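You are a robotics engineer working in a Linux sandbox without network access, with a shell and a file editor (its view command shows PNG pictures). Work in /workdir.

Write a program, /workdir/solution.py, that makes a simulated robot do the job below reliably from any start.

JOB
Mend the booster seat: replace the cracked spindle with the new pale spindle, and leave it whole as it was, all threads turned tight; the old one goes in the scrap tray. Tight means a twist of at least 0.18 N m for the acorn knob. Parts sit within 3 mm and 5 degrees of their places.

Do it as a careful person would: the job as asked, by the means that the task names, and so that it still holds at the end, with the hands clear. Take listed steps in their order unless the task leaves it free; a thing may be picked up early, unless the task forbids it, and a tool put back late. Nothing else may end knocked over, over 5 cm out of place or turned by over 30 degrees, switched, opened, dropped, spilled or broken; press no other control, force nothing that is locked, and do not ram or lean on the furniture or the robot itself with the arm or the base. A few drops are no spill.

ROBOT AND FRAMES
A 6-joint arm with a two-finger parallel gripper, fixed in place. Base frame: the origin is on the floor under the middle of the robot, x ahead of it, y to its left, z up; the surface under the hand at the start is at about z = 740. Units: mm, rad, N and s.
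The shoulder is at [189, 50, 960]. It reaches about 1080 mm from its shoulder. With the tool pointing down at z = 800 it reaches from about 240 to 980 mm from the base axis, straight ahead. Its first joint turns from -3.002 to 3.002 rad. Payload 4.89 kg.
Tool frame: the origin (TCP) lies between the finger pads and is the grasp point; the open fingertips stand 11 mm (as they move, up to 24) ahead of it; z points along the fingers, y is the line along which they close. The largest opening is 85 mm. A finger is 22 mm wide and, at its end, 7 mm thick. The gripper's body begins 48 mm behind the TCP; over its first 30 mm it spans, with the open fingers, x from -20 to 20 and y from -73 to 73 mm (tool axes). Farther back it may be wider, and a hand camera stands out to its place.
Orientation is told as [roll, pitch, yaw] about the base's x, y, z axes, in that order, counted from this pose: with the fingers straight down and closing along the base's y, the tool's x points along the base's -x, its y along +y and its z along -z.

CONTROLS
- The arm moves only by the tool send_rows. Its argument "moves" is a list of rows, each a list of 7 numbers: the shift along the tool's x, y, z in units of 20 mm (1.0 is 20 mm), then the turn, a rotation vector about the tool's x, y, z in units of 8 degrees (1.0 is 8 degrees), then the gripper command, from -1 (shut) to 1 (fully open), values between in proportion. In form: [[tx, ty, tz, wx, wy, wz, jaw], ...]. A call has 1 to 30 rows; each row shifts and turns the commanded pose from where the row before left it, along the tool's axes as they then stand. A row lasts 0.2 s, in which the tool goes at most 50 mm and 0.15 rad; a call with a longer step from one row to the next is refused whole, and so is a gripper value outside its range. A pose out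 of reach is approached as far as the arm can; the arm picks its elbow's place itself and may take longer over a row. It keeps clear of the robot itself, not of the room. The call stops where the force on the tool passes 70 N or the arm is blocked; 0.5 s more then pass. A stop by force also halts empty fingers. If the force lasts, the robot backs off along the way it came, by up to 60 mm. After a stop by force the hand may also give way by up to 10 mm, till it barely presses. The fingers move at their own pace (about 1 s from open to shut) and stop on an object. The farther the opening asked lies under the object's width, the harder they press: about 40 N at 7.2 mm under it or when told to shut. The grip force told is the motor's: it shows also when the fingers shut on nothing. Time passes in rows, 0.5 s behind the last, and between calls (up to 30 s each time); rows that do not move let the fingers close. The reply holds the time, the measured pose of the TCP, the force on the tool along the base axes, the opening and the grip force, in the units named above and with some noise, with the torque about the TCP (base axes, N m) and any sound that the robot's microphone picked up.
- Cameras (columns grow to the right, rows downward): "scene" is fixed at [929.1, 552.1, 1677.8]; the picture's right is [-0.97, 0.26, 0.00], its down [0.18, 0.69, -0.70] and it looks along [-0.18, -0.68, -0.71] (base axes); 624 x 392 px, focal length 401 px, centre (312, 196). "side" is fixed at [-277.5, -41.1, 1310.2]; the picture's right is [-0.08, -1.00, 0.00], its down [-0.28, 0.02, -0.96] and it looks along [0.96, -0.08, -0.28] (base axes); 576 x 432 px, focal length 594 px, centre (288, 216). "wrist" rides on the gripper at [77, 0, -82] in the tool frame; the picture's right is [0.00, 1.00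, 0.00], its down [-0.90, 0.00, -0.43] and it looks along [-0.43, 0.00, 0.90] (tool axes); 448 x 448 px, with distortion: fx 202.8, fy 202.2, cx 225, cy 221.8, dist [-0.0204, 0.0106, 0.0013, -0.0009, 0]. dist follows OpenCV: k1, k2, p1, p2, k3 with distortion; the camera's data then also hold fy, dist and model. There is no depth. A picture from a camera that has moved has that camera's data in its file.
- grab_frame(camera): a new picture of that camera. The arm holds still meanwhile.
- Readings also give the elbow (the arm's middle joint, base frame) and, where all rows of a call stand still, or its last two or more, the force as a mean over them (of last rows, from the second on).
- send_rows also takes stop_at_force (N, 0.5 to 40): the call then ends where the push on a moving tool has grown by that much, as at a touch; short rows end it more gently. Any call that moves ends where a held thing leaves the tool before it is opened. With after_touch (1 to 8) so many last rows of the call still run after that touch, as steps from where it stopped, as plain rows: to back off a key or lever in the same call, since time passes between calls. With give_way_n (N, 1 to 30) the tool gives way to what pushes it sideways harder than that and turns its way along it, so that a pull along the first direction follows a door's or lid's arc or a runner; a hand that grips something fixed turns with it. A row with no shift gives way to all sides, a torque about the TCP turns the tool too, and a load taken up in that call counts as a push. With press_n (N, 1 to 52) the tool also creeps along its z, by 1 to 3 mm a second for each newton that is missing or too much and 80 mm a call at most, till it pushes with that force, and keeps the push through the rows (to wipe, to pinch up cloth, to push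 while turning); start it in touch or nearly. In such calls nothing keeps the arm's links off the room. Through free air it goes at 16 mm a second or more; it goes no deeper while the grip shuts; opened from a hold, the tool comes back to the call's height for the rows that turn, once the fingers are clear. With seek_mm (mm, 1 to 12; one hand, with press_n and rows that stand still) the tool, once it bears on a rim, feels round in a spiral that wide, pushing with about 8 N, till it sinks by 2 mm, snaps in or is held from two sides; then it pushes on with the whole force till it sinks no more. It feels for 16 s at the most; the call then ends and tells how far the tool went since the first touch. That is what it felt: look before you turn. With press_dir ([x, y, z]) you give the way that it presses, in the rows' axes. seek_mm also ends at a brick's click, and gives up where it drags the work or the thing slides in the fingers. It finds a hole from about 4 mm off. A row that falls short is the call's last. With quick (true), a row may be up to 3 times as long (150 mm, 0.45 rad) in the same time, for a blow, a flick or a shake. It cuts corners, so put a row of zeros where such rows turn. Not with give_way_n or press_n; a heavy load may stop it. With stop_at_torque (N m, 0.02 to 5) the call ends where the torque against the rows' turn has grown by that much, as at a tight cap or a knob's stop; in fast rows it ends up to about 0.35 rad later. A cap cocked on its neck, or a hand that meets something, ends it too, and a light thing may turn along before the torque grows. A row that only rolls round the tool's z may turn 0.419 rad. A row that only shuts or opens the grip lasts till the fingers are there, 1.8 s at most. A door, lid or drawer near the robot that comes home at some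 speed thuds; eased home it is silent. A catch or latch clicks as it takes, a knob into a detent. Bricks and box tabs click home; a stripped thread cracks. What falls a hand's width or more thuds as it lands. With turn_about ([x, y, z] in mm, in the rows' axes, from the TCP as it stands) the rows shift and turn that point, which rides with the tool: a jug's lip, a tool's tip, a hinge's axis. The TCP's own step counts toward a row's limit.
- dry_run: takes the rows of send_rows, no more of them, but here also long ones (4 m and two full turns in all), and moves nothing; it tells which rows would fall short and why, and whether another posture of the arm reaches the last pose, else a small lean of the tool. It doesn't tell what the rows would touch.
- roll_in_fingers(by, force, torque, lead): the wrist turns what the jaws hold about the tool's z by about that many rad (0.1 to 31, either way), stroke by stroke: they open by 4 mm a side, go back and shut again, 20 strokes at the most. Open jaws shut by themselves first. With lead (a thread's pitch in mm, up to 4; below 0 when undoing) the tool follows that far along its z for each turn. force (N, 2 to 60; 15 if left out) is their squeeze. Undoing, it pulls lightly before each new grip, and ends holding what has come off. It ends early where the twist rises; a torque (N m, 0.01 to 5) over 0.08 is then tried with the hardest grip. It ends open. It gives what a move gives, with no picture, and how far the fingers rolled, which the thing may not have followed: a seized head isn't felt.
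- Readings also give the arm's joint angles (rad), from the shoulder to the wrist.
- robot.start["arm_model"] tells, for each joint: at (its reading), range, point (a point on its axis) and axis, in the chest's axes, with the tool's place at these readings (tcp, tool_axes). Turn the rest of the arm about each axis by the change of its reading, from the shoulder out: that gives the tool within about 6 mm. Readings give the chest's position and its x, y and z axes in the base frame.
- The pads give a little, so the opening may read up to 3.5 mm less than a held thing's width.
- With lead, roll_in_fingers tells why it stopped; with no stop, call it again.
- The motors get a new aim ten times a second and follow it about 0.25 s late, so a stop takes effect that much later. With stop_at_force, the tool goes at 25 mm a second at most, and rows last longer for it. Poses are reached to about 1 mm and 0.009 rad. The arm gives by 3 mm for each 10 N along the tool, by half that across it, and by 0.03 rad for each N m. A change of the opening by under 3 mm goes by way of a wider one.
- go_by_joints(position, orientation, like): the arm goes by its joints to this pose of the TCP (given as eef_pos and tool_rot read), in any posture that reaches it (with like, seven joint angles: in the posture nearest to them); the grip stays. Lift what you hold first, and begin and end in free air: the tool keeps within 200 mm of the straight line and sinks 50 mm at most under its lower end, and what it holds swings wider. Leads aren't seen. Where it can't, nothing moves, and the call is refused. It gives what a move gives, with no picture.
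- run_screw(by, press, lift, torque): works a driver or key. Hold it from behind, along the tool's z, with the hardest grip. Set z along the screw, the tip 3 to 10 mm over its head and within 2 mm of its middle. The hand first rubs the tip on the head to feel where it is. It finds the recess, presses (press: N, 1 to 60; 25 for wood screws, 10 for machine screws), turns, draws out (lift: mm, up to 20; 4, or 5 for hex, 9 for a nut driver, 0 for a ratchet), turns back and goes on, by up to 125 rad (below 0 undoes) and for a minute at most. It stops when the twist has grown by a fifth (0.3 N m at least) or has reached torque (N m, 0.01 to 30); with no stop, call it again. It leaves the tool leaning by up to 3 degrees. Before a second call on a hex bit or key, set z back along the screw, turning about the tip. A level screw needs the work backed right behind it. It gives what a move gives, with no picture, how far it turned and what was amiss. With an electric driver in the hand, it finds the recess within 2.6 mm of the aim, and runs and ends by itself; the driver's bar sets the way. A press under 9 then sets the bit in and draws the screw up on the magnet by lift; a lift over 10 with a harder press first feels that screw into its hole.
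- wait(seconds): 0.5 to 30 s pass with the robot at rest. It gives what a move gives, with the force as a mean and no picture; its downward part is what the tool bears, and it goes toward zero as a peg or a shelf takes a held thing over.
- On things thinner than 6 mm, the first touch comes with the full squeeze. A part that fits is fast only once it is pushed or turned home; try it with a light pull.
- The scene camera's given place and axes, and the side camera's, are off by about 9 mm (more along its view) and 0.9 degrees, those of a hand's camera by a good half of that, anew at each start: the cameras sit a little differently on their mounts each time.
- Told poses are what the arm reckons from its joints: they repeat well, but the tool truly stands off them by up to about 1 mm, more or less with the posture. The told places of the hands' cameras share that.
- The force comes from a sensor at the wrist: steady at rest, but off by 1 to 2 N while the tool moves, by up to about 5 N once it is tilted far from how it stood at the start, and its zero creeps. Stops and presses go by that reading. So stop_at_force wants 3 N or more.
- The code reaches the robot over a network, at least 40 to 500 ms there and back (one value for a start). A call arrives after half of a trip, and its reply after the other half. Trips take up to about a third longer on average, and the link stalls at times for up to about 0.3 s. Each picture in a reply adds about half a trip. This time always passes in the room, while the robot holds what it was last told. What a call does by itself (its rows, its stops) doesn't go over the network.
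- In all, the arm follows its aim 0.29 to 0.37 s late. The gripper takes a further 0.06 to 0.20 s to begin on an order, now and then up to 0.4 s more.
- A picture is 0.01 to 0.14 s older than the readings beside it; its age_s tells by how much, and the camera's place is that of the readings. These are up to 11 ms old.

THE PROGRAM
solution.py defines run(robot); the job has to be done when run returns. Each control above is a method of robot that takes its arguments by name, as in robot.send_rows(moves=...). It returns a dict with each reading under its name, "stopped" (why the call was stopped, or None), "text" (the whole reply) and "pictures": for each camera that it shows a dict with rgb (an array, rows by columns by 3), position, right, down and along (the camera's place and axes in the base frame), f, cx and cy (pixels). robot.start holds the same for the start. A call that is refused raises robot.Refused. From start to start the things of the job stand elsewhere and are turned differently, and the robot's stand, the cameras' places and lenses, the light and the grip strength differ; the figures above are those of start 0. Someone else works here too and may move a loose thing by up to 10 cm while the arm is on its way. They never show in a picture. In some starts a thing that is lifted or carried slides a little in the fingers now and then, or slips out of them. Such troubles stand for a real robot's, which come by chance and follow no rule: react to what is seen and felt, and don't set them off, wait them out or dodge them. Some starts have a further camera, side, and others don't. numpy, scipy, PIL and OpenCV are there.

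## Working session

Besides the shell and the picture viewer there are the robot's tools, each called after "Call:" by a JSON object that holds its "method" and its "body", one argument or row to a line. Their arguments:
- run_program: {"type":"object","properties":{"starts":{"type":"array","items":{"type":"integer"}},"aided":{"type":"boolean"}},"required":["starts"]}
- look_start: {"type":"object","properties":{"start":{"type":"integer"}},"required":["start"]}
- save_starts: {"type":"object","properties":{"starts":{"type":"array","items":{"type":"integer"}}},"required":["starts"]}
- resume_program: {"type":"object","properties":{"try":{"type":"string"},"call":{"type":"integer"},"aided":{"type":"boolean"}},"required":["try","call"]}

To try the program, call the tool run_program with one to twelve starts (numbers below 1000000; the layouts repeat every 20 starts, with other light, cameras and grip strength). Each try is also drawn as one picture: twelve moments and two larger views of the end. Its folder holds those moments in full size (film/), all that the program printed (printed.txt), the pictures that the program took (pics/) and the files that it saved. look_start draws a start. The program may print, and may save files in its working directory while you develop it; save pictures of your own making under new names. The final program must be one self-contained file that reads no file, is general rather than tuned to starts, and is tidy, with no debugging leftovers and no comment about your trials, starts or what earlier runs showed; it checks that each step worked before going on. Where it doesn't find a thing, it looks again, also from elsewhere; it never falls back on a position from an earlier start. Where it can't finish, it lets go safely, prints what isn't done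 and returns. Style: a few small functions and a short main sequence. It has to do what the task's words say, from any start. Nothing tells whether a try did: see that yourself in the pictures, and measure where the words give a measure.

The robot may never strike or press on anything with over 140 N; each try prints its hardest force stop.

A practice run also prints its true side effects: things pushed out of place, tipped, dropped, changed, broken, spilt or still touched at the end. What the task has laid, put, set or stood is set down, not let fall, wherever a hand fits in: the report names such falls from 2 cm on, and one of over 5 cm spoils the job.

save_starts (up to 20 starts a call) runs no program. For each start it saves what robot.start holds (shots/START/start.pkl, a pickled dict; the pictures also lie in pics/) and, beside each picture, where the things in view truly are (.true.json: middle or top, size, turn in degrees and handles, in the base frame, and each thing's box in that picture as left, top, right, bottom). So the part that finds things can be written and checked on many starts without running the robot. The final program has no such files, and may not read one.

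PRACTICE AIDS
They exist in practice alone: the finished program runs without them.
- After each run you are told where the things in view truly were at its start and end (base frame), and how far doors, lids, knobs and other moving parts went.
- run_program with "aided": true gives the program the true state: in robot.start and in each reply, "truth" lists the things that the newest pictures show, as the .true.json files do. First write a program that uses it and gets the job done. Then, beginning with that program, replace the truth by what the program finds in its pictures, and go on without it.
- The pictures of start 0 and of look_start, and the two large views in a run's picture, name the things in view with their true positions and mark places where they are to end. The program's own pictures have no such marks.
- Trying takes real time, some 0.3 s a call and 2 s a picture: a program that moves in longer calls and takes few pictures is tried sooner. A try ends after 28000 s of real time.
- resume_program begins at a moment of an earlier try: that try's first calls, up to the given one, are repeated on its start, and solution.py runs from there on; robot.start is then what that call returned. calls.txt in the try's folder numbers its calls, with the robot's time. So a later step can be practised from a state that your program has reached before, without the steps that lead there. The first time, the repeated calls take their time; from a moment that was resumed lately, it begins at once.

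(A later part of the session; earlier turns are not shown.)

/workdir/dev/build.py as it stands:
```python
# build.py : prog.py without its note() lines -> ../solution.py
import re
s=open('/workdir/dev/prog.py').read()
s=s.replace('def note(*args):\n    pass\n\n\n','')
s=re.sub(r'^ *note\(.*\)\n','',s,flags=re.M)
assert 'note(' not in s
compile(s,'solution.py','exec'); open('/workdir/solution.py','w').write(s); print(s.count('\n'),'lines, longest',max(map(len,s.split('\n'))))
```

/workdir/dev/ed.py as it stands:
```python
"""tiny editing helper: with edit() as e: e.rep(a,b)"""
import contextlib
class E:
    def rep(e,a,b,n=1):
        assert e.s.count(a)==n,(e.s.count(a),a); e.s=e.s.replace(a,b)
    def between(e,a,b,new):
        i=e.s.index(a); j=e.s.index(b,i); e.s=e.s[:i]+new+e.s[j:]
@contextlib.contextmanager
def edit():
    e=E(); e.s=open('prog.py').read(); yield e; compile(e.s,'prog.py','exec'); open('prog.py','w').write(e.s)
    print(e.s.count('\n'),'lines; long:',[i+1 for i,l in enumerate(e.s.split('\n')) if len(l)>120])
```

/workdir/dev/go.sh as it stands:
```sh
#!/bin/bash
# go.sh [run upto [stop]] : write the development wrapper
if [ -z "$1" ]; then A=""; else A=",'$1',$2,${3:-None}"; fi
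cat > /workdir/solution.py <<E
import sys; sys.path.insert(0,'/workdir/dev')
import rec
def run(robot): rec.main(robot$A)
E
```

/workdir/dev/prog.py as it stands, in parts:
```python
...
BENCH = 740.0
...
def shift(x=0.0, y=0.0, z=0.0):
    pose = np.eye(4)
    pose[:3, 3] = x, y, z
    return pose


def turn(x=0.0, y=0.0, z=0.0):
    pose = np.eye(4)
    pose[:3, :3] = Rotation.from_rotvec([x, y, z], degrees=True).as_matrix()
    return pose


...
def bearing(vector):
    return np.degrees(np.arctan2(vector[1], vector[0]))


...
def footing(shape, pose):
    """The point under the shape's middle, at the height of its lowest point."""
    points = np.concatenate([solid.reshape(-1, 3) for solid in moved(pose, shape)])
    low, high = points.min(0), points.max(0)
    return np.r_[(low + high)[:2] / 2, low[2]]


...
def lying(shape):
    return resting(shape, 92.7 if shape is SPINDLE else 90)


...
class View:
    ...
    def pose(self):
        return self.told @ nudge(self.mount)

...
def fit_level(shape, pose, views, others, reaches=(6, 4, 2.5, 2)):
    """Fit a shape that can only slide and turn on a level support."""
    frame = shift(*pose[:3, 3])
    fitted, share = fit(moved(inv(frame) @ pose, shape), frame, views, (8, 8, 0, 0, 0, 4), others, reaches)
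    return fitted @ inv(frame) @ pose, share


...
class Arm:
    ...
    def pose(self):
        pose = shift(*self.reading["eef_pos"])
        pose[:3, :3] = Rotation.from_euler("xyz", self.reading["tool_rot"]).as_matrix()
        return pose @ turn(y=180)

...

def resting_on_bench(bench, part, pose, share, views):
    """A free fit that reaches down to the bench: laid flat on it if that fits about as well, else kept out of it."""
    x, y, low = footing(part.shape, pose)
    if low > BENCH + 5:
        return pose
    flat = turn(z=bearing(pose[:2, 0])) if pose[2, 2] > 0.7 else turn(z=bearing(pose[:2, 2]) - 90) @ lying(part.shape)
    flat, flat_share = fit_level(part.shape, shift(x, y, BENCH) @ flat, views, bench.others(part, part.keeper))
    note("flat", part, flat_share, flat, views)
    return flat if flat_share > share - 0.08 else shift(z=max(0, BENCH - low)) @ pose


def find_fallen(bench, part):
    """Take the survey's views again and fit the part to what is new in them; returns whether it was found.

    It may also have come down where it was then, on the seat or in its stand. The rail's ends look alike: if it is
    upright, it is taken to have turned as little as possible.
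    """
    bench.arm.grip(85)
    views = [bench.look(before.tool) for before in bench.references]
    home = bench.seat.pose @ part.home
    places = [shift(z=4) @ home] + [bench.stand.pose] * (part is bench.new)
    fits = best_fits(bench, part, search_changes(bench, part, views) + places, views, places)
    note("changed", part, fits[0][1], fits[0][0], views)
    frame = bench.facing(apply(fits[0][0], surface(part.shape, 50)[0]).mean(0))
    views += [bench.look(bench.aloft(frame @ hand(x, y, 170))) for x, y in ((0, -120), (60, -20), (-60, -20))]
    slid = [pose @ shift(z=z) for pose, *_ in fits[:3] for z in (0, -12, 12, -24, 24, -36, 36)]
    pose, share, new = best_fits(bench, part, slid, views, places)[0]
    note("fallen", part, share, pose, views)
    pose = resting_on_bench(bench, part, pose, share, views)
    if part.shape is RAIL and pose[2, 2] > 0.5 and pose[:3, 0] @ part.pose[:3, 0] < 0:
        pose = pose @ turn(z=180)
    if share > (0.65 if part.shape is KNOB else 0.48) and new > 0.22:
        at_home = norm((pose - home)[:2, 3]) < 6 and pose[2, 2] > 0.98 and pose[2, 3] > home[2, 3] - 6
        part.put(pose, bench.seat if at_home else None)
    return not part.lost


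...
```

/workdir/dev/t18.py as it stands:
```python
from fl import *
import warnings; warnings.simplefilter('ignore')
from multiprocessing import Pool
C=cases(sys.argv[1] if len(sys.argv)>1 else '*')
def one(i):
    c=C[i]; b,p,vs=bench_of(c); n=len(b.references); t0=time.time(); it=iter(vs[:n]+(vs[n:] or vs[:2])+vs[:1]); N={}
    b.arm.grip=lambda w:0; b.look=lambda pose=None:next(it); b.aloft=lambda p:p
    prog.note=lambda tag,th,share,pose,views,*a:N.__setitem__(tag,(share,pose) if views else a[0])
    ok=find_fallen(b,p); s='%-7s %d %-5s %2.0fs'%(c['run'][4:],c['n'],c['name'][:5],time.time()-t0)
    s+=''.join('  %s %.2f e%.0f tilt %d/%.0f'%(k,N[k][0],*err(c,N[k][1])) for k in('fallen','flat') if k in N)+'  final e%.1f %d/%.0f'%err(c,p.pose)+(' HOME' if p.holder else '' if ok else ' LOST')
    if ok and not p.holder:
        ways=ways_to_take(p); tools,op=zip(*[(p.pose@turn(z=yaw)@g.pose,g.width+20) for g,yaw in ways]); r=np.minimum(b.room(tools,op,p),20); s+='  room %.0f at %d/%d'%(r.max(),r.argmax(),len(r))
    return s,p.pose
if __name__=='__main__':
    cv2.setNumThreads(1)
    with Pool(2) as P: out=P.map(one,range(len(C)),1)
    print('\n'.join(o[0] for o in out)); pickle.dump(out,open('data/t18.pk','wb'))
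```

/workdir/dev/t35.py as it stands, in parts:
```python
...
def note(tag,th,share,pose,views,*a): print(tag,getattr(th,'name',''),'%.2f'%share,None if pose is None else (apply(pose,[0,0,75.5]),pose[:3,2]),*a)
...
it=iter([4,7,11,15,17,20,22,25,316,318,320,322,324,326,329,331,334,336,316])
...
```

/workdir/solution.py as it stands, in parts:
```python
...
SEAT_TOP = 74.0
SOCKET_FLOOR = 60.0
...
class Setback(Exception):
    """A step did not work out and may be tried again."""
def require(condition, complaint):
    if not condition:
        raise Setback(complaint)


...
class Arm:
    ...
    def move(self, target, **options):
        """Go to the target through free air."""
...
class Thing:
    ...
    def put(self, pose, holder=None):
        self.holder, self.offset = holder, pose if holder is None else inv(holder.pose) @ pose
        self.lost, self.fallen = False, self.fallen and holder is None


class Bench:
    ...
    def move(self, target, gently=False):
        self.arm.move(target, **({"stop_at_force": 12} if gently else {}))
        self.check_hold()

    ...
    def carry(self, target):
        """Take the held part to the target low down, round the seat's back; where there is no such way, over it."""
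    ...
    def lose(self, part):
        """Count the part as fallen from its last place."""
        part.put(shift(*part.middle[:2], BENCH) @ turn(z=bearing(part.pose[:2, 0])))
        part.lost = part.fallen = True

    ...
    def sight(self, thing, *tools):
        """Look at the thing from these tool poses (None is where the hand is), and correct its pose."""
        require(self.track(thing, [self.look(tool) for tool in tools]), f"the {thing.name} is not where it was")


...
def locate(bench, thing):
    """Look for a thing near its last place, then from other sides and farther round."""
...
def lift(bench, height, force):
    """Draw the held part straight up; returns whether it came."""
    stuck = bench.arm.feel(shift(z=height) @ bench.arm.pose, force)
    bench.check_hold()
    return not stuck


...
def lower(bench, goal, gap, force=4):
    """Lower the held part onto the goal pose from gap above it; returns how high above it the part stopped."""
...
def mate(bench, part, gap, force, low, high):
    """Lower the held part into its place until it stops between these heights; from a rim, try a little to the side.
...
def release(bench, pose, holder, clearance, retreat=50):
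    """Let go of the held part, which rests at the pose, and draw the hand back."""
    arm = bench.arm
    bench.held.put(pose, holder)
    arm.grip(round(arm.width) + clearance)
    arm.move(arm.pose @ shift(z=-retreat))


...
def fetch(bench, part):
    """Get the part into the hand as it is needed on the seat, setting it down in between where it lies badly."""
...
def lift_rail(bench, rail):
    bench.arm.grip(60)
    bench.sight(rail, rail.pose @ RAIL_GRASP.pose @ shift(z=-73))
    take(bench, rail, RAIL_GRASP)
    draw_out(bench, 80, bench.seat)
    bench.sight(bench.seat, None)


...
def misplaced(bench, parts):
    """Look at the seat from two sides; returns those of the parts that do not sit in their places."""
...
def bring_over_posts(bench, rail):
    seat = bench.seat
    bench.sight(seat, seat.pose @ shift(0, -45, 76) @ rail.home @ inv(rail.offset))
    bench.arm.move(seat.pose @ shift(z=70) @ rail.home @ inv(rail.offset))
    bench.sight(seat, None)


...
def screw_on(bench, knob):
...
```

View /workdir/v/m.png

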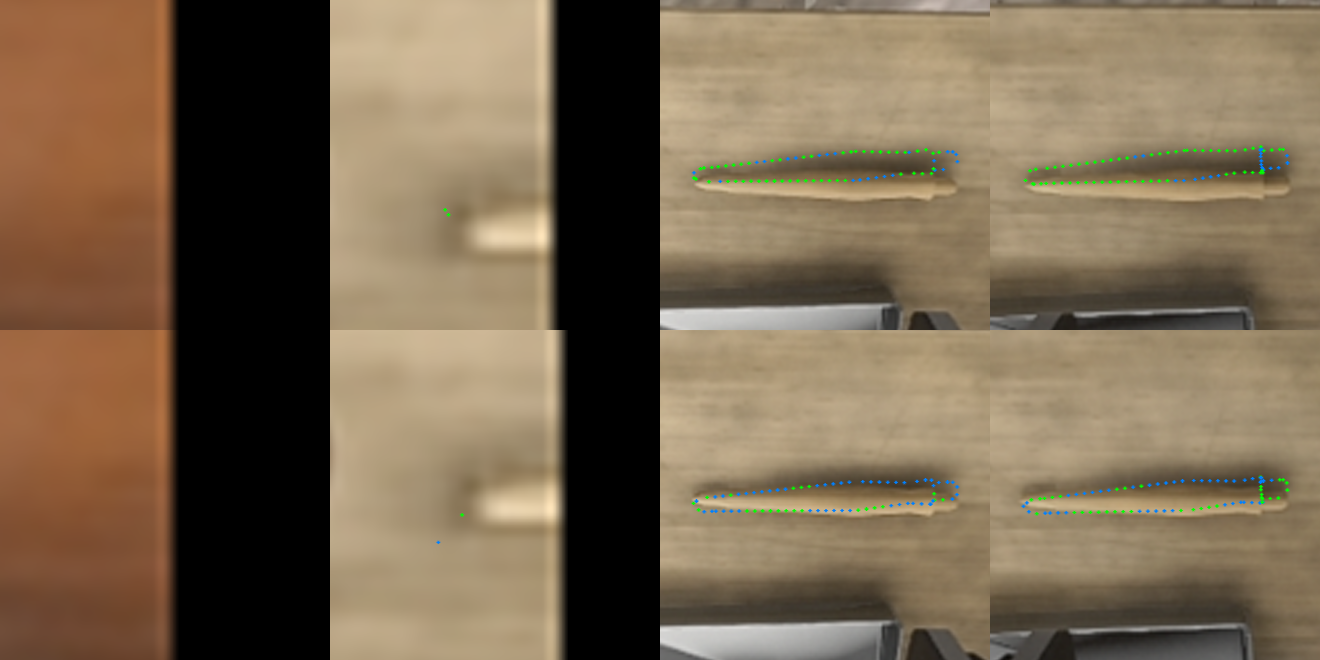

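```bash
cd /workdir/dev; cat > ed9.py <<'E'
from ed import edit
with edit() as e:
    e.between('def resting_on_bench(','def find_fallen(','''def resting_on_bench(bench, part, pose, share, views):
    """Lay a free fit that reaches down to the bench flat on it if that fits about as well, else keep it out of it.

    The fit may have caught the part's shadow, so places to both sides are tried too.
    """
    x, y, low = footing(part.shape, pose)
    if low > BENCH + 5:
        return pose
    rest = turn(z=bearing(pose[:2, 0])) if pose[2, 2] > 0.7 else turn(z=bearing(pose[:2, 2]) - 90) @ lying(part.shape)
    others = bench.others(part, part.keeper)
    flat, flat_share = max((fit_level(part.shape, shift(x, y, BENCH) @ rest @ shift(side), views, others)
                            for side in (0, -9, 9)), key=itemgetter(1))
    note("flat", part, flat_share, flat, views)
    return flat if flat_share > share - 0.08 else shift(z=max(0, BENCH - low)) @ pose


''')
E
python3 ed9.py; OMP_NUM_THREADS=1 python3 t35.py | grep "flat\|fallen"; OMP_NUM_THREADS=1 python3 t18.py | grep flat
```

```text
1465 lines; long: []
fallen new spindle 0.55 (array([862.5,  -8.8, 739.9]), array([-0.7, -0.7,  0.1]))
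flat new spindle 0.69 (array([868.4, -15.2, 747.5]), array([-0.7, -0.7, -0. ]))
start0  198 crack 18s  fallen 0.78 e1 tilt 53/54  flat 0.51 e41 tilt 53/93  final e0.9 53/54  room 20 at 8/13
start10 170 rail  24s  fallen 0.90 e2 tilt 90/92  flat 0.89 e2 tilt 90/90  final e1.9 90/90  room -1 at 4/6
start11 151 left  11s  fallen 1.00 e2 tilt 0/1  flat 1.00 e2 tilt 0/0  final e1.8 0/0  room 20 at 2/16
start11 193 rail  25s  fallen 0.98 e2 tilt 0/0  flat 0.97 e2 tilt 0/0  final e1.6 0/0  room 20 at 0/6
start11 275 new s 13s  fallen 0.61 e9 tilt 93/96  flat 0.69 e2 tilt 93/93  final e1.8 93/93  room -16 at 19/21
start3  169 rail  23s  fallen 0.86 e1 tilt 90/91  flat 0.86 e1 tilt 90/90  final e1.0 90/90  room 20 at 2/6
start5  210 rail  22s  fallen 0.94 e1 tilt 90/90  flat 0.93 e0 tilt 90/90  final e0.3 90/90  room 20 at 0/6
start6  226 new s 18s  fallen 0.55 e9 tilt 93/92  flat 0.62 e1 tilt 93/93  final e0.8 93/93  room 19 at 17/21
start7  154 left  11s  fallen 0.92 e2 tilt 90/90  flat 0.89 e2 tilt 90/90  final e2.0 90/90  room -11 at 0/4
start7  337 rail  26s  fallen 0.93 e1 tilt 28/28  flat 0.37 e59 tilt 28/0  final e0.5 28/28  room 20 at 0/6
start8  199 crack 17s  fallen 0.80 e1 tilt 93/93  flat 0.77 e1 tilt 93/93  final e0.6 93/93  room 20 at 8/13
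start0  253 rail  24s  fallen 0.93 e0 tilt 0/1  flat 0.93 e0 tilt 0/0  final e0.4 0/0  room 20 at 0/6
start13 341 right 12s  fallen 0.89 e2 tilt 90/90  flat 0.88 e1 tilt 90/90  final e1.0 90/90  room -11 at 2/4
start17 252 rail  22s  fallen 0.92 e1 tilt 0/1  flat 0.91 e0 tilt 0/0  final e0.4 0/0  room 20 at 0/6
start32 169 rail  24s  fallen 0.95 e1 tilt 90/89  flat 0.94 e1 tilt 90/90  final e0.6 90/90  room 20 at 0/6
start4  224 new s 19s  fallen 0.66 e3 tilt 93/93  flat 0.62 e3 tilt 93/93  final e3.1 93/93  room 2 at 17/21
start17 226 new s 20s  fallen 0.70 e1 tilt 93/93  flat 0.70 e1 tilt 93/93  final e0.6 93/93  room 3 at 19/21
start19 195 crack 19s  fallen 0.88 e2 tilt 93/94  flat 0.87 e2 tilt 93/93  final e1.8 93/93  room -4 at 11/13
start9  225 new s 17s  fallen 0.81 e2 tilt 0/0  flat 0.80 e1 tilt 0/0  final e0.8 0/0  room 20 at 0/21
start14 199 crack 19s  fallen 0.68 e4 tilt 93/90  flat 0.80 e2 tilt 93/93  final e1.5 93/93  room -13 at 12/13
start3  226 new s 19s  fallen 0.63 e3 tilt 93/92  flat 0.58 e2 tilt 93/93  final e2.0 93/93  room 20 at 16/21
start6  198 crack 17s  fallen 0.83 e2 tilt 75/75  flat 0.68 e20 tilt 75/93  final e1.9 75/75  room 9 at 0/13
start9  225 new s 20s  fallen 0.66 e2 tilt 93/93  flat 0.62 e2 tilt 93/93  final e2.0 93/93  room 16 at 20/21
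start8  228 new s 22s  fallen 0.71 e3 tilt 0/0  flat 0.66 e1 tilt 0/0  final e0.8 0/0  room 20 at 1/21
start9  226 new s 19s  fallen 0.40 e24 tilt 93/91  flat 0.37 e31 tilt 93/93  final e133.3 93/0 LOST
```

```bash
cd /workdir/dev; cp prog.py prog_v18.py; python3 -c "
import cv2,numpy as np
ims=[cv2.imread(f'../runs/039_start103/pics/{n}_wrist.png') for n in (176,180,191)]
cv2.imwrite('../v/m.png',np.hstack(ims))"
```

```text
(no output)
```

View /workdir/v/m.png

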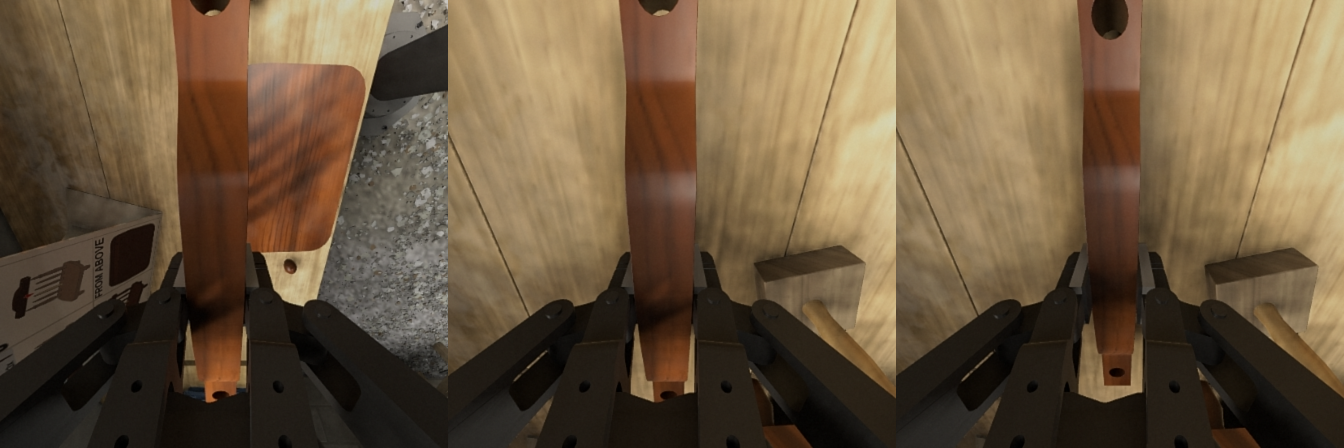

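```bash
cd /workdir/dev; cat drops.sh; ./drops.sh "[{'new1':60},{'new1':130},{'new1':330},{'cracked1':200},{'rail1':330},{'new1':260}]"; cat ../solution.py
```

```text
#!/bin/bash
# drops.sh 'python list of plans'
rm -rf /workdir/dev/claims; mkdir /workdir/dev/claims
cat > /workdir/solution.py <<F
import sys; sys.path.insert(0,'/workdir/dev')
import rec
def run(robot): rec.main(robot,plans=$1)
F
import sys; sys.path.insert(0,'/workdir/dev')
import rec
def run(robot): rec.main(robot,plans=[{'new1':60},{'new1':130},{'new1':330},{'cracked1':200},{'rail1':330},{'new1':260}])
```

Call:
{"method": "run_program", "body": {
  "starts": [1,2,5,10,13,15],
  "aided": true
}}

```text
start 1: the program ran to its end; ended at 1055 s after 493 calls; force stops 0; side effects: none; picture: runs/041_start1/film.png
truly, at the start (base frame, mm): dark spindle middle [694.0, -180.0, 875.0], turned -135.0 degrees; pale spindle middle [396.0, -358.0, 825.0], turned -102.0 degrees; dark spindle middle [634.0, -240.0, 875.0], turned -135.0 degrees; dark spindle middle [605.0, -269.0, 875.0], turned -135.0 degrees; comb rail middle [649.0, -225.0, 964.0], turned -135.0 degrees; acorn knob middle [723.0, -151.0, 986.0], turned -135.0 degrees; acorn knob middle [575.0, -299.0, 986.0], turned -135.0 degrees; cracked spindle middle [664.0, -210.0, 875.0], turned -135.0 degrees; scrap top [856.0, 7.0, 744.0], turned -133.0 degrees
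truly, at the end (base frame, mm): dark spindle middle [693.0, -181.0, 875.0], turned -135.0 degrees; pale spindle middle [663.0, -211.0, 875.0], turned -88.0 degrees; dark spindle middle [633.0, -240.0, 875.0], turned -135.0 degrees; dark spindle middle [604.0, -270.0, 875.0], turned -135.0 degrees; comb rail middle [648.0, -225.0, 964.0], turned -135.0 degrees; acorn knob middle [723.0, -151.0, 986.0], turned -107.0 degrees; acorn knob middle [574.0, -299.0, 986.0], turned 153.0 degrees; cracked spindle middle [854.0, 7.0, 752.0], turned 134.0 degrees; scrap top [856.0, 7.0, 744.0], turned -133.0 degrees; booster seat middle [593.0, -169.0, 860.0], turned -135.0 degrees
plan {'new1': 60}
 # 171  7: the held thing left the tool; the commande []
scrap_cracked_spindle: stopped in row 7: the held thing left the tool; the commanded pose is now the measured one
 DROP new1 call 241 [273. -84. 225.]
insert_new_spindle: the held thing left the tool
screw_on_left_knob: the left knob is not where it was
The seat is mended and the cracked spindle lies in the tray.
calls 493 real 1406

start 2: the program ran to its end; ended at 1014 s after 437 calls; force stops 0; side effects: none; picture: runs/041_start2/film.png
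truly, at the start (base frame, mm): dark spindle middle [800.0, -216.0, 875.0], turned -135.0 degrees; pale spindle middle [591.0, -393.0, 825.0], turned -123.0 degrees; dark spindle middle [740.0, -275.0, 875.0], turned -135.0 degrees; dark spindle middle [711.0, -305.0, 875.0], turned -135.0 degrees; comb rail middle [755.0, -260.0, 964.0], turned -135.0 degrees; acorn knob middle [829.0, -186.0, 986.0], turned -135.0 degrees; acorn knob middle [681.0, -334.0, 986.0], turned -135.0 degrees; cracked spindle middle [770.0, -245.0, 875.0], turned -135.0 degrees; scrap top [962.0, -28.0, 744.0], turned -133.0 degrees
truly, at the end (base frame, mm): dark spindle middle [799.0, -217.0, 875.0], turned -135.0 degrees; pale spindle middle [769.0, -247.0, 875.0], turned 162.0 degrees; dark spindle middle [740.0, -276.0, 875.0], turned -135.0 degrees; dark spindle middle [710.0, -306.0, 875.0], turned -135.0 degrees; comb rail middle [755.0, -262.0, 964.0], turned -135.0 degrees; acorn knob middle [829.0, -187.0, 986.0], turned 154.0 degrees; acorn knob middle [681.0, -336.0, 986.0], turned -16.0 degrees; cracked spindle middle [986.0, -45.0, 752.0], turned 147.0 degrees; scrap top [960.0, -26.0, 744.0], turned -132.0 degrees; booster seat middle [699.0, -206.0, 860.0], turned -135.0 degrees
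plan {'new1': 330}
 DROP new1 call 208 [-21. -60. 252.]
insert_new_spindle: the held thing left the tool
The seat is mended and the cracked spindle lies in the tray.
calls 437 real 1379

start 5: the program ran to its end; ended at 916 s after 430 calls; force stops 0; side effects: none; picture: runs/041_start5/film.png
truly, at the start (base frame, mm): dark spindle middle [800.0, -216.0, 875.0], turned -135.0 degrees; pale spindle middle [583.0, -485.0, 825.0], turned -127.0 degrees; dark spindle middle [740.0, -275.0, 875.0], turned -135.0 degrees; dark spindle middle [711.0, -305.0, 875.0], turned -135.0 degrees; comb rail middle [755.0, -260.0, 964.0], turned -135.0 degrees; acorn knob middle [829.0, -186.0, 986.0], turned -135.0 degrees; acorn knob middle [681.0, -334.0, 986.0], turned -135.0 degrees; cracked spindle middle [770.0, -245.0, 875.0], turned -135.0 degrees; scrap top [962.0, -28.0, 744.0], turned -133.0 degrees
truly, at the end (base frame, mm): dark spindle middle [800.0, -215.0, 875.0], turned -135.0 degrees; pale spindle middle [770.0, -244.0, 875.0], turned -127.0 degrees; dark spindle middle [741.0, -274.0, 875.0], turned -135.0 degrees; dark spindle middle [711.0, -304.0, 875.0], turned -135.0 degrees; comb rail middle [755.0, -259.0, 964.0], turned -135.0 degrees; acorn knob middle [830.0, -185.0, 986.0], turned 85.0 degrees; acorn knob middle [681.0, -334.0, 986.0], turned 158.0 degrees; cracked spindle middle [969.0, -35.0, 752.0], turned 133.0 degrees; scrap top [960.0, -27.0, 744.0], turned -134.0 degrees; booster seat middle [700.0, -204.0, 860.0], turned -135.0 degrees
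plan {'cracked1': 200}
 DROP cracked1 call 174 [-121.  -66.  222.]
scrap_cracked_spindle: the held thing left the tool
screw_on_left_knob: the left knob is not where it was
The seat is mended and the cracked spindle lies in the tray.
calls 430 real 1304

start 10: the program ran to its end; ended at 1234 s after 453 calls; force stops 0; side effects: none; picture: runs/041_start10/film.png
truly, at the start (base frame, mm): dark spindle middle [835.0, -251.0, 875.0], turned -135.0 degrees; pale spindle middle [623.0, -442.0, 825.0], turned -164.0 degrees; dark spindle middle [776.0, -310.0, 875.0], turned -135.0 degrees; dark spindle middle [746.0, -340.0, 875.0], turned -135.0 degrees; comb rail middle [791.0, -295.0, 964.0], turned -135.0 degrees; acorn knob middle [865.0, -221.0, 986.0], turned -135.0 degrees; acorn knob middle [716.0, -370.0, 986.0], turned -135.0 degrees; cracked spindle middle [805.0, -281.0, 875.0], turned -135.0 degrees; scrap top [997.0, -63.0, 744.0], turned -133.0 degrees
truly, at the end (base frame, mm): dark spindle middle [825.0, -256.0, 875.0], turned -118.0 degrees; pale spindle middle [797.0, -287.0, 875.0], turned 62.0 degrees; dark spindle middle [769.0, -318.0, 875.0], turned -90.0 degrees; dark spindle middle [740.0, -349.0, 875.0], turned -135.0 degrees; comb rail middle [782.0, -302.0, 964.0], turned -132.0 degrees; acorn knob middle [853.0, -225.0, 986.0], turned -118.0 degrees; acorn knob middle [712.0, -380.0, 986.0], turned 40.0 degrees; cracked spindle middle [1017.0, -83.0, 752.0], turned -55.0 degrees; scrap top [995.0, -61.0, 744.0], turned -134.0 degrees; booster seat middle [724.0, -249.0, 860.0], turned -132.0 degrees
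plan {'new1': 130}
 DROP new1 call 204 [188. -21. 254.]
insert_new_spindle: the held thing left the tool
screw_on_right_knob: the right knob is not where it was
The seat is mended and the cracked spindle lies in the tray.
calls 453 real 1601

start 13: the program ran to its end; ended at 829 s after 368 calls; force stops 0; side effects: none; picture: runs/041_start13/film.png
truly, at the start (base frame, mm): dark spindle middle [764.0, -251.0, 875.0], turned -135.0 degrees; pale spindle middle [516.0, -427.0, 825.0], turned -153.0 degrees; dark spindle middle [705.0, -310.0, 875.0], turned -135.0 degrees; dark spindle middle [675.0, -340.0, 875.0], turned -135.0 degrees; comb rail middle [720.0, -295.0, 964.0], turned -135.0 degrees; acorn knob middle [794.0, -221.0, 986.0], turned -135.0 degrees; acorn knob middle [646.0, -370.0, 986.0], turned -135.0 degrees; cracked spindle middle [735.0, -281.0, 875.0], turned -135.0 degrees; scrap top [926.0, -63.0, 744.0], turned -133.0 degrees
truly, at the end (base frame, mm): dark spindle middle [764.0, -251.0, 875.0], turned -135.0 degrees; pale spindle middle [735.0, -280.0, 875.0], turned -152.0 degrees; dark spindle middle [705.0, -310.0, 875.0], turned -135.0 degrees; dark spindle middle [675.0, -340.0, 875.0], turned -135.0 degrees; comb rail middle [720.0, -292.0, 985.0], turned -136.0 degrees; acorn knob middle [780.0, -35.0, 757.0], turned 14.0 degrees; acorn knob middle [409.0, -385.0, 757.0], turned 27.0 degrees; cracked spindle middle [950.0, -80.0, 752.0], turned 148.0 degrees; scrap top [925.0, -62.0, 744.0], turned -132.0 degrees; booster seat middle [664.0, -239.0, 860.0], turned -135.0 degrees; spindle stand middle [516.0, -427.0, 752.0], turned -152.0 degrees; leaflet middle [1061.0, -189.0, 873.0], turned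 -140.0 degrees; scrap tray middle [925.0, -62.0, 752.0], turned -132.0 degrees
plan {'rail1': 330}
 DROP rail1 call 148 [277.  -0. 309.]
take_off_rail: the held thing left the tool
put_on_rail: the rail is not between the fingers
put_on_rail: the rail is not between the fingers
put_on_rail: the rail is not between the fingers
put_on_rail: the rail is not where it was
put_on_rail: the rail is not between the fingers
put_on_rail: the rail is not between the fingers
put_on_rail: the rail is not between the fingers
put_on_rail: the rail is not between the fingers
Not done: put on rail, screw on left knob, screw on right knob, check the seat
calls 368 real 1036

start 15: the program ran to its end; ended at 1331 s after 621 calls; force stops 0; side effects: bs spindle2 on the floor; picture: runs/041_start15/film.png
truly, at the start (base frame, mm): dark spindle middle [800.0, -286.0, 875.0], turned -135.0 degrees; pale spindle middle [478.0, -399.0, 825.0], turned -152.0 degrees; dark spindle middle [740.0, -346.0, 875.0], turned -135.0 degrees; dark spindle middle [711.0, -375.0, 875.0], turned -135.0 degrees; comb rail middle [755.0, -331.0, 964.0], turned -135.0 degrees; acorn knob middle [829.0, -257.0, 986.0], turned -135.0 degrees; acorn knob middle [681.0, -405.0, 986.0], turned -135.0 degrees; cracked spindle middle [770.0, -316.0, 875.0], turned -135.0 degrees; scrap top [962.0, -99.0, 744.0], turned -133.0 degrees
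truly, at the end (base frame, mm): dark spindle middle [800.0, -287.0, 875.0], turned -135.0 degrees; pale spindle middle [348.0, 354.0, 8.0], turned -161.0 degrees; dark spindle middle [741.0, -347.0, 875.0], turned -135.0 degrees; dark spindle middle [712.0, -376.0, 875.0], turned -135.0 degrees; comb rail middle [756.0, -332.0, 964.0], turned -135.0 degrees; acorn knob middle [830.0, -257.0, 986.0], turned -51.0 degrees; acorn knob middle [682.0, -406.0, 986.0], turned 152.0 degrees; cracked spindle middle [964.0, -101.0, 752.0], turned 137.0 degrees; scrap top [960.0, -98.0, 744.0], turned -134.0 degrees; booster seat middle [700.0, -276.0, 860.0], turned -135.0 degrees
plan {'new1': 260}
 DROP new1 call 204 [ 92. -98. 253.]
insert_new_spindle: the held thing left the tool
insert_new_spindle: the fallen new spindle was not found
insert_new_spindle: the fallen new spindle was not found
insert_new_spindle: the fallen new spindle was not found
insert_new_spindle: the new spindle is not where it was
insert_new_spindle: the fallen new spindle was not found
check_the_seat: out of place: new spindle
check_the_seat: out of place: new spindle
check_the_seat: out of place: new spindle
check_the_seat: out of place: new spindle
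check_the_seat: out of place: new spindle
check_the_seat: out of place: new spindle
check_the_seat: out of place: new spindle
check_the_seat: out of place: new spindle
Not done: check the seat
calls 621 real 1691
```

```bash
cd /workdir/dev; python3 build.py; tail -42 ../runs/041_start13/notes.txt | cut -c1-150; echo; grep -n "fallen\|flat\|inspect new" ../runs/041_start15/notes.txt | cut -c1-150 | head -20
```

```text
1445 lines, longest 120
210 502s find 0.66 new spindle 0.86 err [-0.1 -2.4  0.5] tilt 0
210 502s room new spindle 0.00  [ 20.   20.   20.   20.   20.   20.   20.  -99.   20.   20.   12.7  20.   -4.9  20.   -3.6 -99.   20.  -99.  -99.  -99
210 502s room new spindle 0.00  [20. 20.]
218 524s track new spindle 0.66 err [ 0.1 -0.2  0.5] tilt 0
222 530s track new spindle 0.81 err [-0.  -2.2  0.5] tilt 0
225 536s carry new spindle 1.00 
228 541s track seat 0.76 err [0.5 0.1 0.5] tilt 0 dyaw 0.1
232 548s lowered new spindle -0.10 
233 548s track seat 0.82 err [0.4 0.2 0.5] tilt 0 dyaw 0.2
233 548s mate new spindle -0.10 
241 561s track seat 0.84 err [0.4 0.4 0.5] tilt 0 dyaw 0.1
241 561s inspect new spindle 0.92 err [ 0.8 -1.5  0.5] tilt 0 [-0.   0.   0.   1.3  0.2 -0. ]
241 561s room rail 0.00  [20. 20. 20. 20. 20. 20.]
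245 578s track rail 0.92 err [ 0.3 -0.1  0. ] tilt 90 dyaw -0.4
249 584s track rail 0.97 err [ 0.5 -0.3  0. ] tilt 90 dyaw -0.3
255 605s hold 0.96 rail 0.96 err [0.9 0.  0.3] tilt 0 dyaw 0.9 [ 6.8  0.9 -0.8]
255 605s track seat 0.67 err [ 1.5 -0.3  0.5] tilt 0 dyaw 0.7
257 607s hold 0.94 rail 0.90 err [ 0.5  0.6 -0.3] tilt 0 dyaw 0.9 [-0.   0.2 -0. ]
257 607s track seat 0.62 err [ 0.5 -0.3  0.5] tilt 0 dyaw -0.0
261 614s lowered rail -8.43 
268 634s track seat 0.51 err [0.8 0.6 0.5] tilt 0 dyaw -0.3
273 642s track seat 0.24 err [0.5 0.1 0.5] tilt 0 dyaw 0.1
279 654s find 0.69 seat 0.76 err [0.3 0.8 0.5] tilt 0 dyaw -0.0
282 661s track seat 0.52 err [1.  0.9 0.5] tilt 0 dyaw -0.1
287 669s track seat 0.23 err [ 0.5 -0.1  0.5] tilt 0 dyaw 0.1
293 681s find 0.65 seat 0.75 err [0.2 0.4 0.5] tilt 0 dyaw -0.0
296 688s track seat 0.51 err [0.9 0.9 0.5] tilt 0 dyaw -0.0
301 696s track seat 0.27 err [0.8 0.3 0.5] tilt 0 dyaw 0.1
307 708s find 0.64 seat 0.75 err [0.5 0.7 0.5] tilt 0 dyaw -0.0
310 715s track seat 0.47 err [0.8 0.8 0.5] tilt 0 dyaw -0.3
315 725s find 0.64 seat 0.73 err [0.3 0.6 0.5] tilt 0 dyaw 0.0
318 732s track seat 0.51 err [0.8 0.8 0.5] tilt 0 dyaw -0.2
323 740s track seat 0.25 err [ 0.8 -0.   0.5] tilt 0 dyaw 0.2
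329 752s find 0.67 seat 0.76 err [0.3 0.4 0.5] tilt 0 dyaw 0.0
332 759s track seat 0.50 err [0.9 0.9 0.5] tilt 0 dyaw -0.0
337 768s track seat 0.23 err [0.7 0.1 0.5] tilt 0 dyaw 0.3
343 780s find 0.66 seat 0.76 err [0.4 0.4 0.5] tilt 0 dyaw 0.0
346 786s track seat 0.52 err [1.  0.8 0.5] tilt 0 dyaw -0.2
351 795s track seat 0.24 err [0.7 0.2 0.5] tilt 0 dyaw 0.2
357 807s find 0.67 seat 0.76 err [0.5 0.3 0.5] tilt 0 dyaw -0.0
360 814s track seat 0.51 err [0.9 0.8 0.5] tilt 0 dyaw -0.2
365 822s track seat 0.24 err [0.6 0.1 0.5] tilt 0 dyaw 0.1

38:232 470s fallen new spindle 0.50 err [42.  -1.4 12.7] tilt 0
40:258 531s fallen new spindle 0.41 err [252.5 -50.  -88.2] tilt 0
42:286 601s fallen new spindle 0.51 err [37.9 -0.1  1.2] tilt 0
44:312 660s fallen new spindle 0.51 err [232.1 -32.5 -61.8] tilt 0
49:348 751s fallen new spindle 0.49 err [41.8 -0.2  3.3] tilt 0
51:377 820s fallen new spindle 0.53 err [37.4 -0.4  1.9] tilt 0
89:525 1197s inspect new spindle 0.41 err [37.3 -0.3  1.9] tilt 0 [-0.   0.  -0.   0.8  0.2  0. ]
97:538 1215s inspect new spindle 0.44 err [37.6  0.8  1.9] tilt 0 [ 0.  -0.   0.  -0.   0.4  0. ]
105:551 1233s inspect new spindle 0.39 err [37.7  1.6  2. ] tilt 0 [ 0.  -0.  -0.  -0.7  0.4  0. ]
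113:564 1250s inspect new spindle 0.49 err [37.8  0.9  2. ] tilt 0 [ 0.   0.   0.  -0.3  0.6 -0. ]
121:577 1268s inspect new spindle 0.36 err [38.1  1.3  2. ] tilt 0 [ 0.  -0.   0.  -0.2  0.8 -0. ]
129:590 1286s inspect new spindle 0.41 err [37.3  0.5  1.9] tilt 0 [ 0.  -0.   0.   0.2  0.3  0. ]
137:603 1303s inspect new spindle 0.46 err [37.1  0.4  1.9] tilt 0 [-0.   0.   0.   0.4  0.1 -0. ]
145:616 1321s inspect new spindle 0.40 err [37.3 -0.1  1.9] tilt 0 [ 0.   0.   0.   0.7  0.2 -0. ]
```

View /workdir/runs/041_start13/film.png

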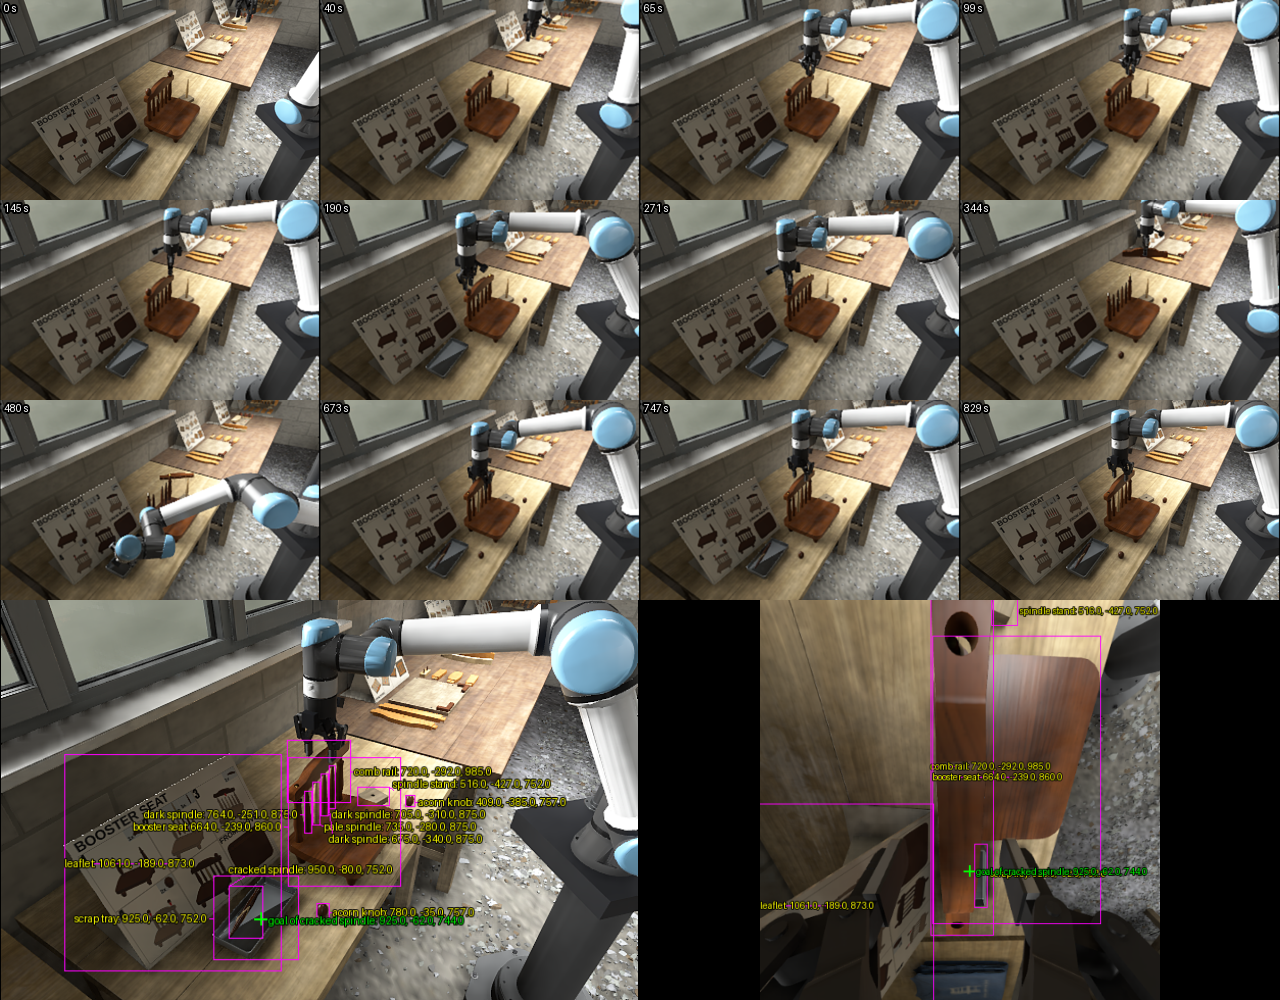

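```bash
cd /workdir/dev; cat > ed9.py <<'E'
from ed import edit
with edit() as e:
    e.between('def put_on_rail(','def screw_on(','''def thread_on_posts(bench, rail):
    """Hang a rail that was taken lying flat on the posts, and see where it comes to rest."""
    bring_over_posts(bench, rail)
    require(lower(bench, bench.seat.pose @ shift(z=36) @ rail.home, 10, 5) < -5, "the rail does not go onto the posts")
    release(bench, rail.pose, None, 34)
    rail.lost = rail.fallen = True
    locate(bench, rail)
    require(rail.holder is bench.seat, "the rail has not stayed on the posts")


def put_on_rail(bench):
    seat, rail = bench.seat, bench.rail
    if rail.holder is None:
        fetch(bench, rail)
    if bench.held is rail and rail.offset[2, 2] > -0.5:
        thread_on_posts(bench, rail)
    if rail.holder is seat:
        lift_rail(bench, rail)
    bring_over_posts(bench, rail)
    mate(bench, rail, 46, 5, -3, 3)
    release(bench, seat.pose @ rail.home, seat, 22)


''')
    e.between('def insert_new_spindle(','def bring_over_posts(','''def set_in_socket(bench, spindle):
    """A narrow grip means that the spindle has slid to its thin end; how far is then felt on the seat's top."""
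    arm, seat = bench.arm, bench.seat
    in_front = seat.pose @ shift(0, -60, SEAT_TOP - SOCKET_FLOOR) @ spindle.home
    bench.carry(shift(z=45) @ in_front @ inv(spindle.offset))
    if arm.width < 11:
        spindle.put(shift(z=-lower(bench, in_front, 40, 3)) @ spindle.pose, arm)
        lift(bench, 30, 12)
    bench.move(seat.pose @ shift(z=34) @ spindle.home @ inv(spindle.offset))
    bench.sight(seat, None)
    mate(bench, spindle, 26, 4, -5, 11)
    release(bench, seat.pose @ spindle.home, seat, 15)


def insert_new_spindle(bench):
    spindle = bench.new
    if spindle.holder is None:
        fetch(bench, spindle)
    if bench.held is spindle:
        set_in_socket(bench, spindle)
    if misplaced(bench, [spindle]):
        bench.lose(spindle)
        raise Setback("the new spindle does not stand in its socket")


''')
    e.rep("old = 0.3 if stood else","old = 0.36 if stood else")
E
python3 ed9.py; ./go.sh 041_start13 261; cat ../solution.py; sed -n 259,264p ../runs/041_start13/calls.txt
```

```text
1476 lines; long: []
import sys; sys.path.insert(0,'/workdir/dev')
import rec
def run(robot): rec.main(robot,'041_start13',261,None)
259 610.7 s send_rows
260 612.2 s send_rows
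261 614.0 s send_rows
262 616.3 s send_rows
263 618.1 s send_rows
264 619.7 s send_rows
```

Call:
{"method": "resume_program", "body": {
  "try": "041_start13",
  "call": 261,
  "aided": true
}}

```text
start 13: the program ran to its end; ended at 1129 s after 185 calls; force stops 0; side effects: none; picture: runs/042_start13/film.png
truly, at the start (base frame, mm): dark spindle middle [764.0, -251.0, 875.0], turned -135.0 degrees; pale spindle middle [516.0, -427.0, 825.0], turned -153.0 degrees; dark spindle middle [705.0, -310.0, 875.0], turned -135.0 degrees; dark spindle middle [675.0, -340.0, 875.0], turned -135.0 degrees; comb rail middle [720.0, -295.0, 964.0], turned -135.0 degrees; acorn knob middle [794.0, -221.0, 986.0], turned -135.0 degrees; acorn knob middle [646.0, -370.0, 986.0], turned -135.0 degrees; cracked spindle middle [735.0, -281.0, 875.0], turned -135.0 degrees; scrap top [926.0, -63.0, 744.0], turned -133.0 degrees
truly, at the end (base frame, mm): dark spindle middle [763.0, -250.0, 875.0], turned -135.0 degrees; pale spindle middle [733.0, -280.0, 875.0], turned -152.0 degrees; dark spindle middle [703.0, -310.0, 875.0], turned -135.0 degrees; dark spindle middle [674.0, -339.0, 875.0], turned -135.0 degrees; comb rail middle [718.0, -295.0, 964.0], turned -135.0 degrees; acorn knob middle [792.0, -221.0, 986.0], turned 174.0 degrees; acorn knob middle [644.0, -369.0, 986.0], turned 88.0 degrees; cracked spindle middle [950.0, -80.0, 752.0], turned 148.0 degrees; scrap top [925.0, -62.0, 744.0], turned -132.0 degrees; booster seat middle [662.0, -239.0, 860.0], turned -135.0 degrees
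plan {'rail1': 330}
 DROP rail1 call 148 [277.  -0. 309.]
take_off_rail: the held thing left the tool
The seat is mended and the cracked spindle lies in the tray.
calls 446 real 726
```

```bash
cd /workdir/dev; cp prog.py prog_v19.py; python3 build.py; head -20 ../solution.py; grep -c "note(" ../solution.py
```

```text
1456 lines, longest 120
"""Mend the booster seat: swap its cracked spindle for the new pale one.

Lengths are in mm and angles in degrees. Poses are 4 x 4 matrices. A part's frame has its origin under the part's
middle and z up; the seat's has it on the bench under the rail, with x along the rail and y towards the back.
"""
from collections import namedtuple
from contextlib import suppress
from itertools import product
from operator import itemgetter

import cv2
import numpy as np
from numpy.linalg import inv, norm
from scipy.ndimage import gaussian_filter1d, map_coordinates
from scipy.spatial import cKDTree
from scipy.spatial.transform import Rotation
from scipy.special import expit

BENCH = 740.0
SEAT_TOP = 74.0
0
```

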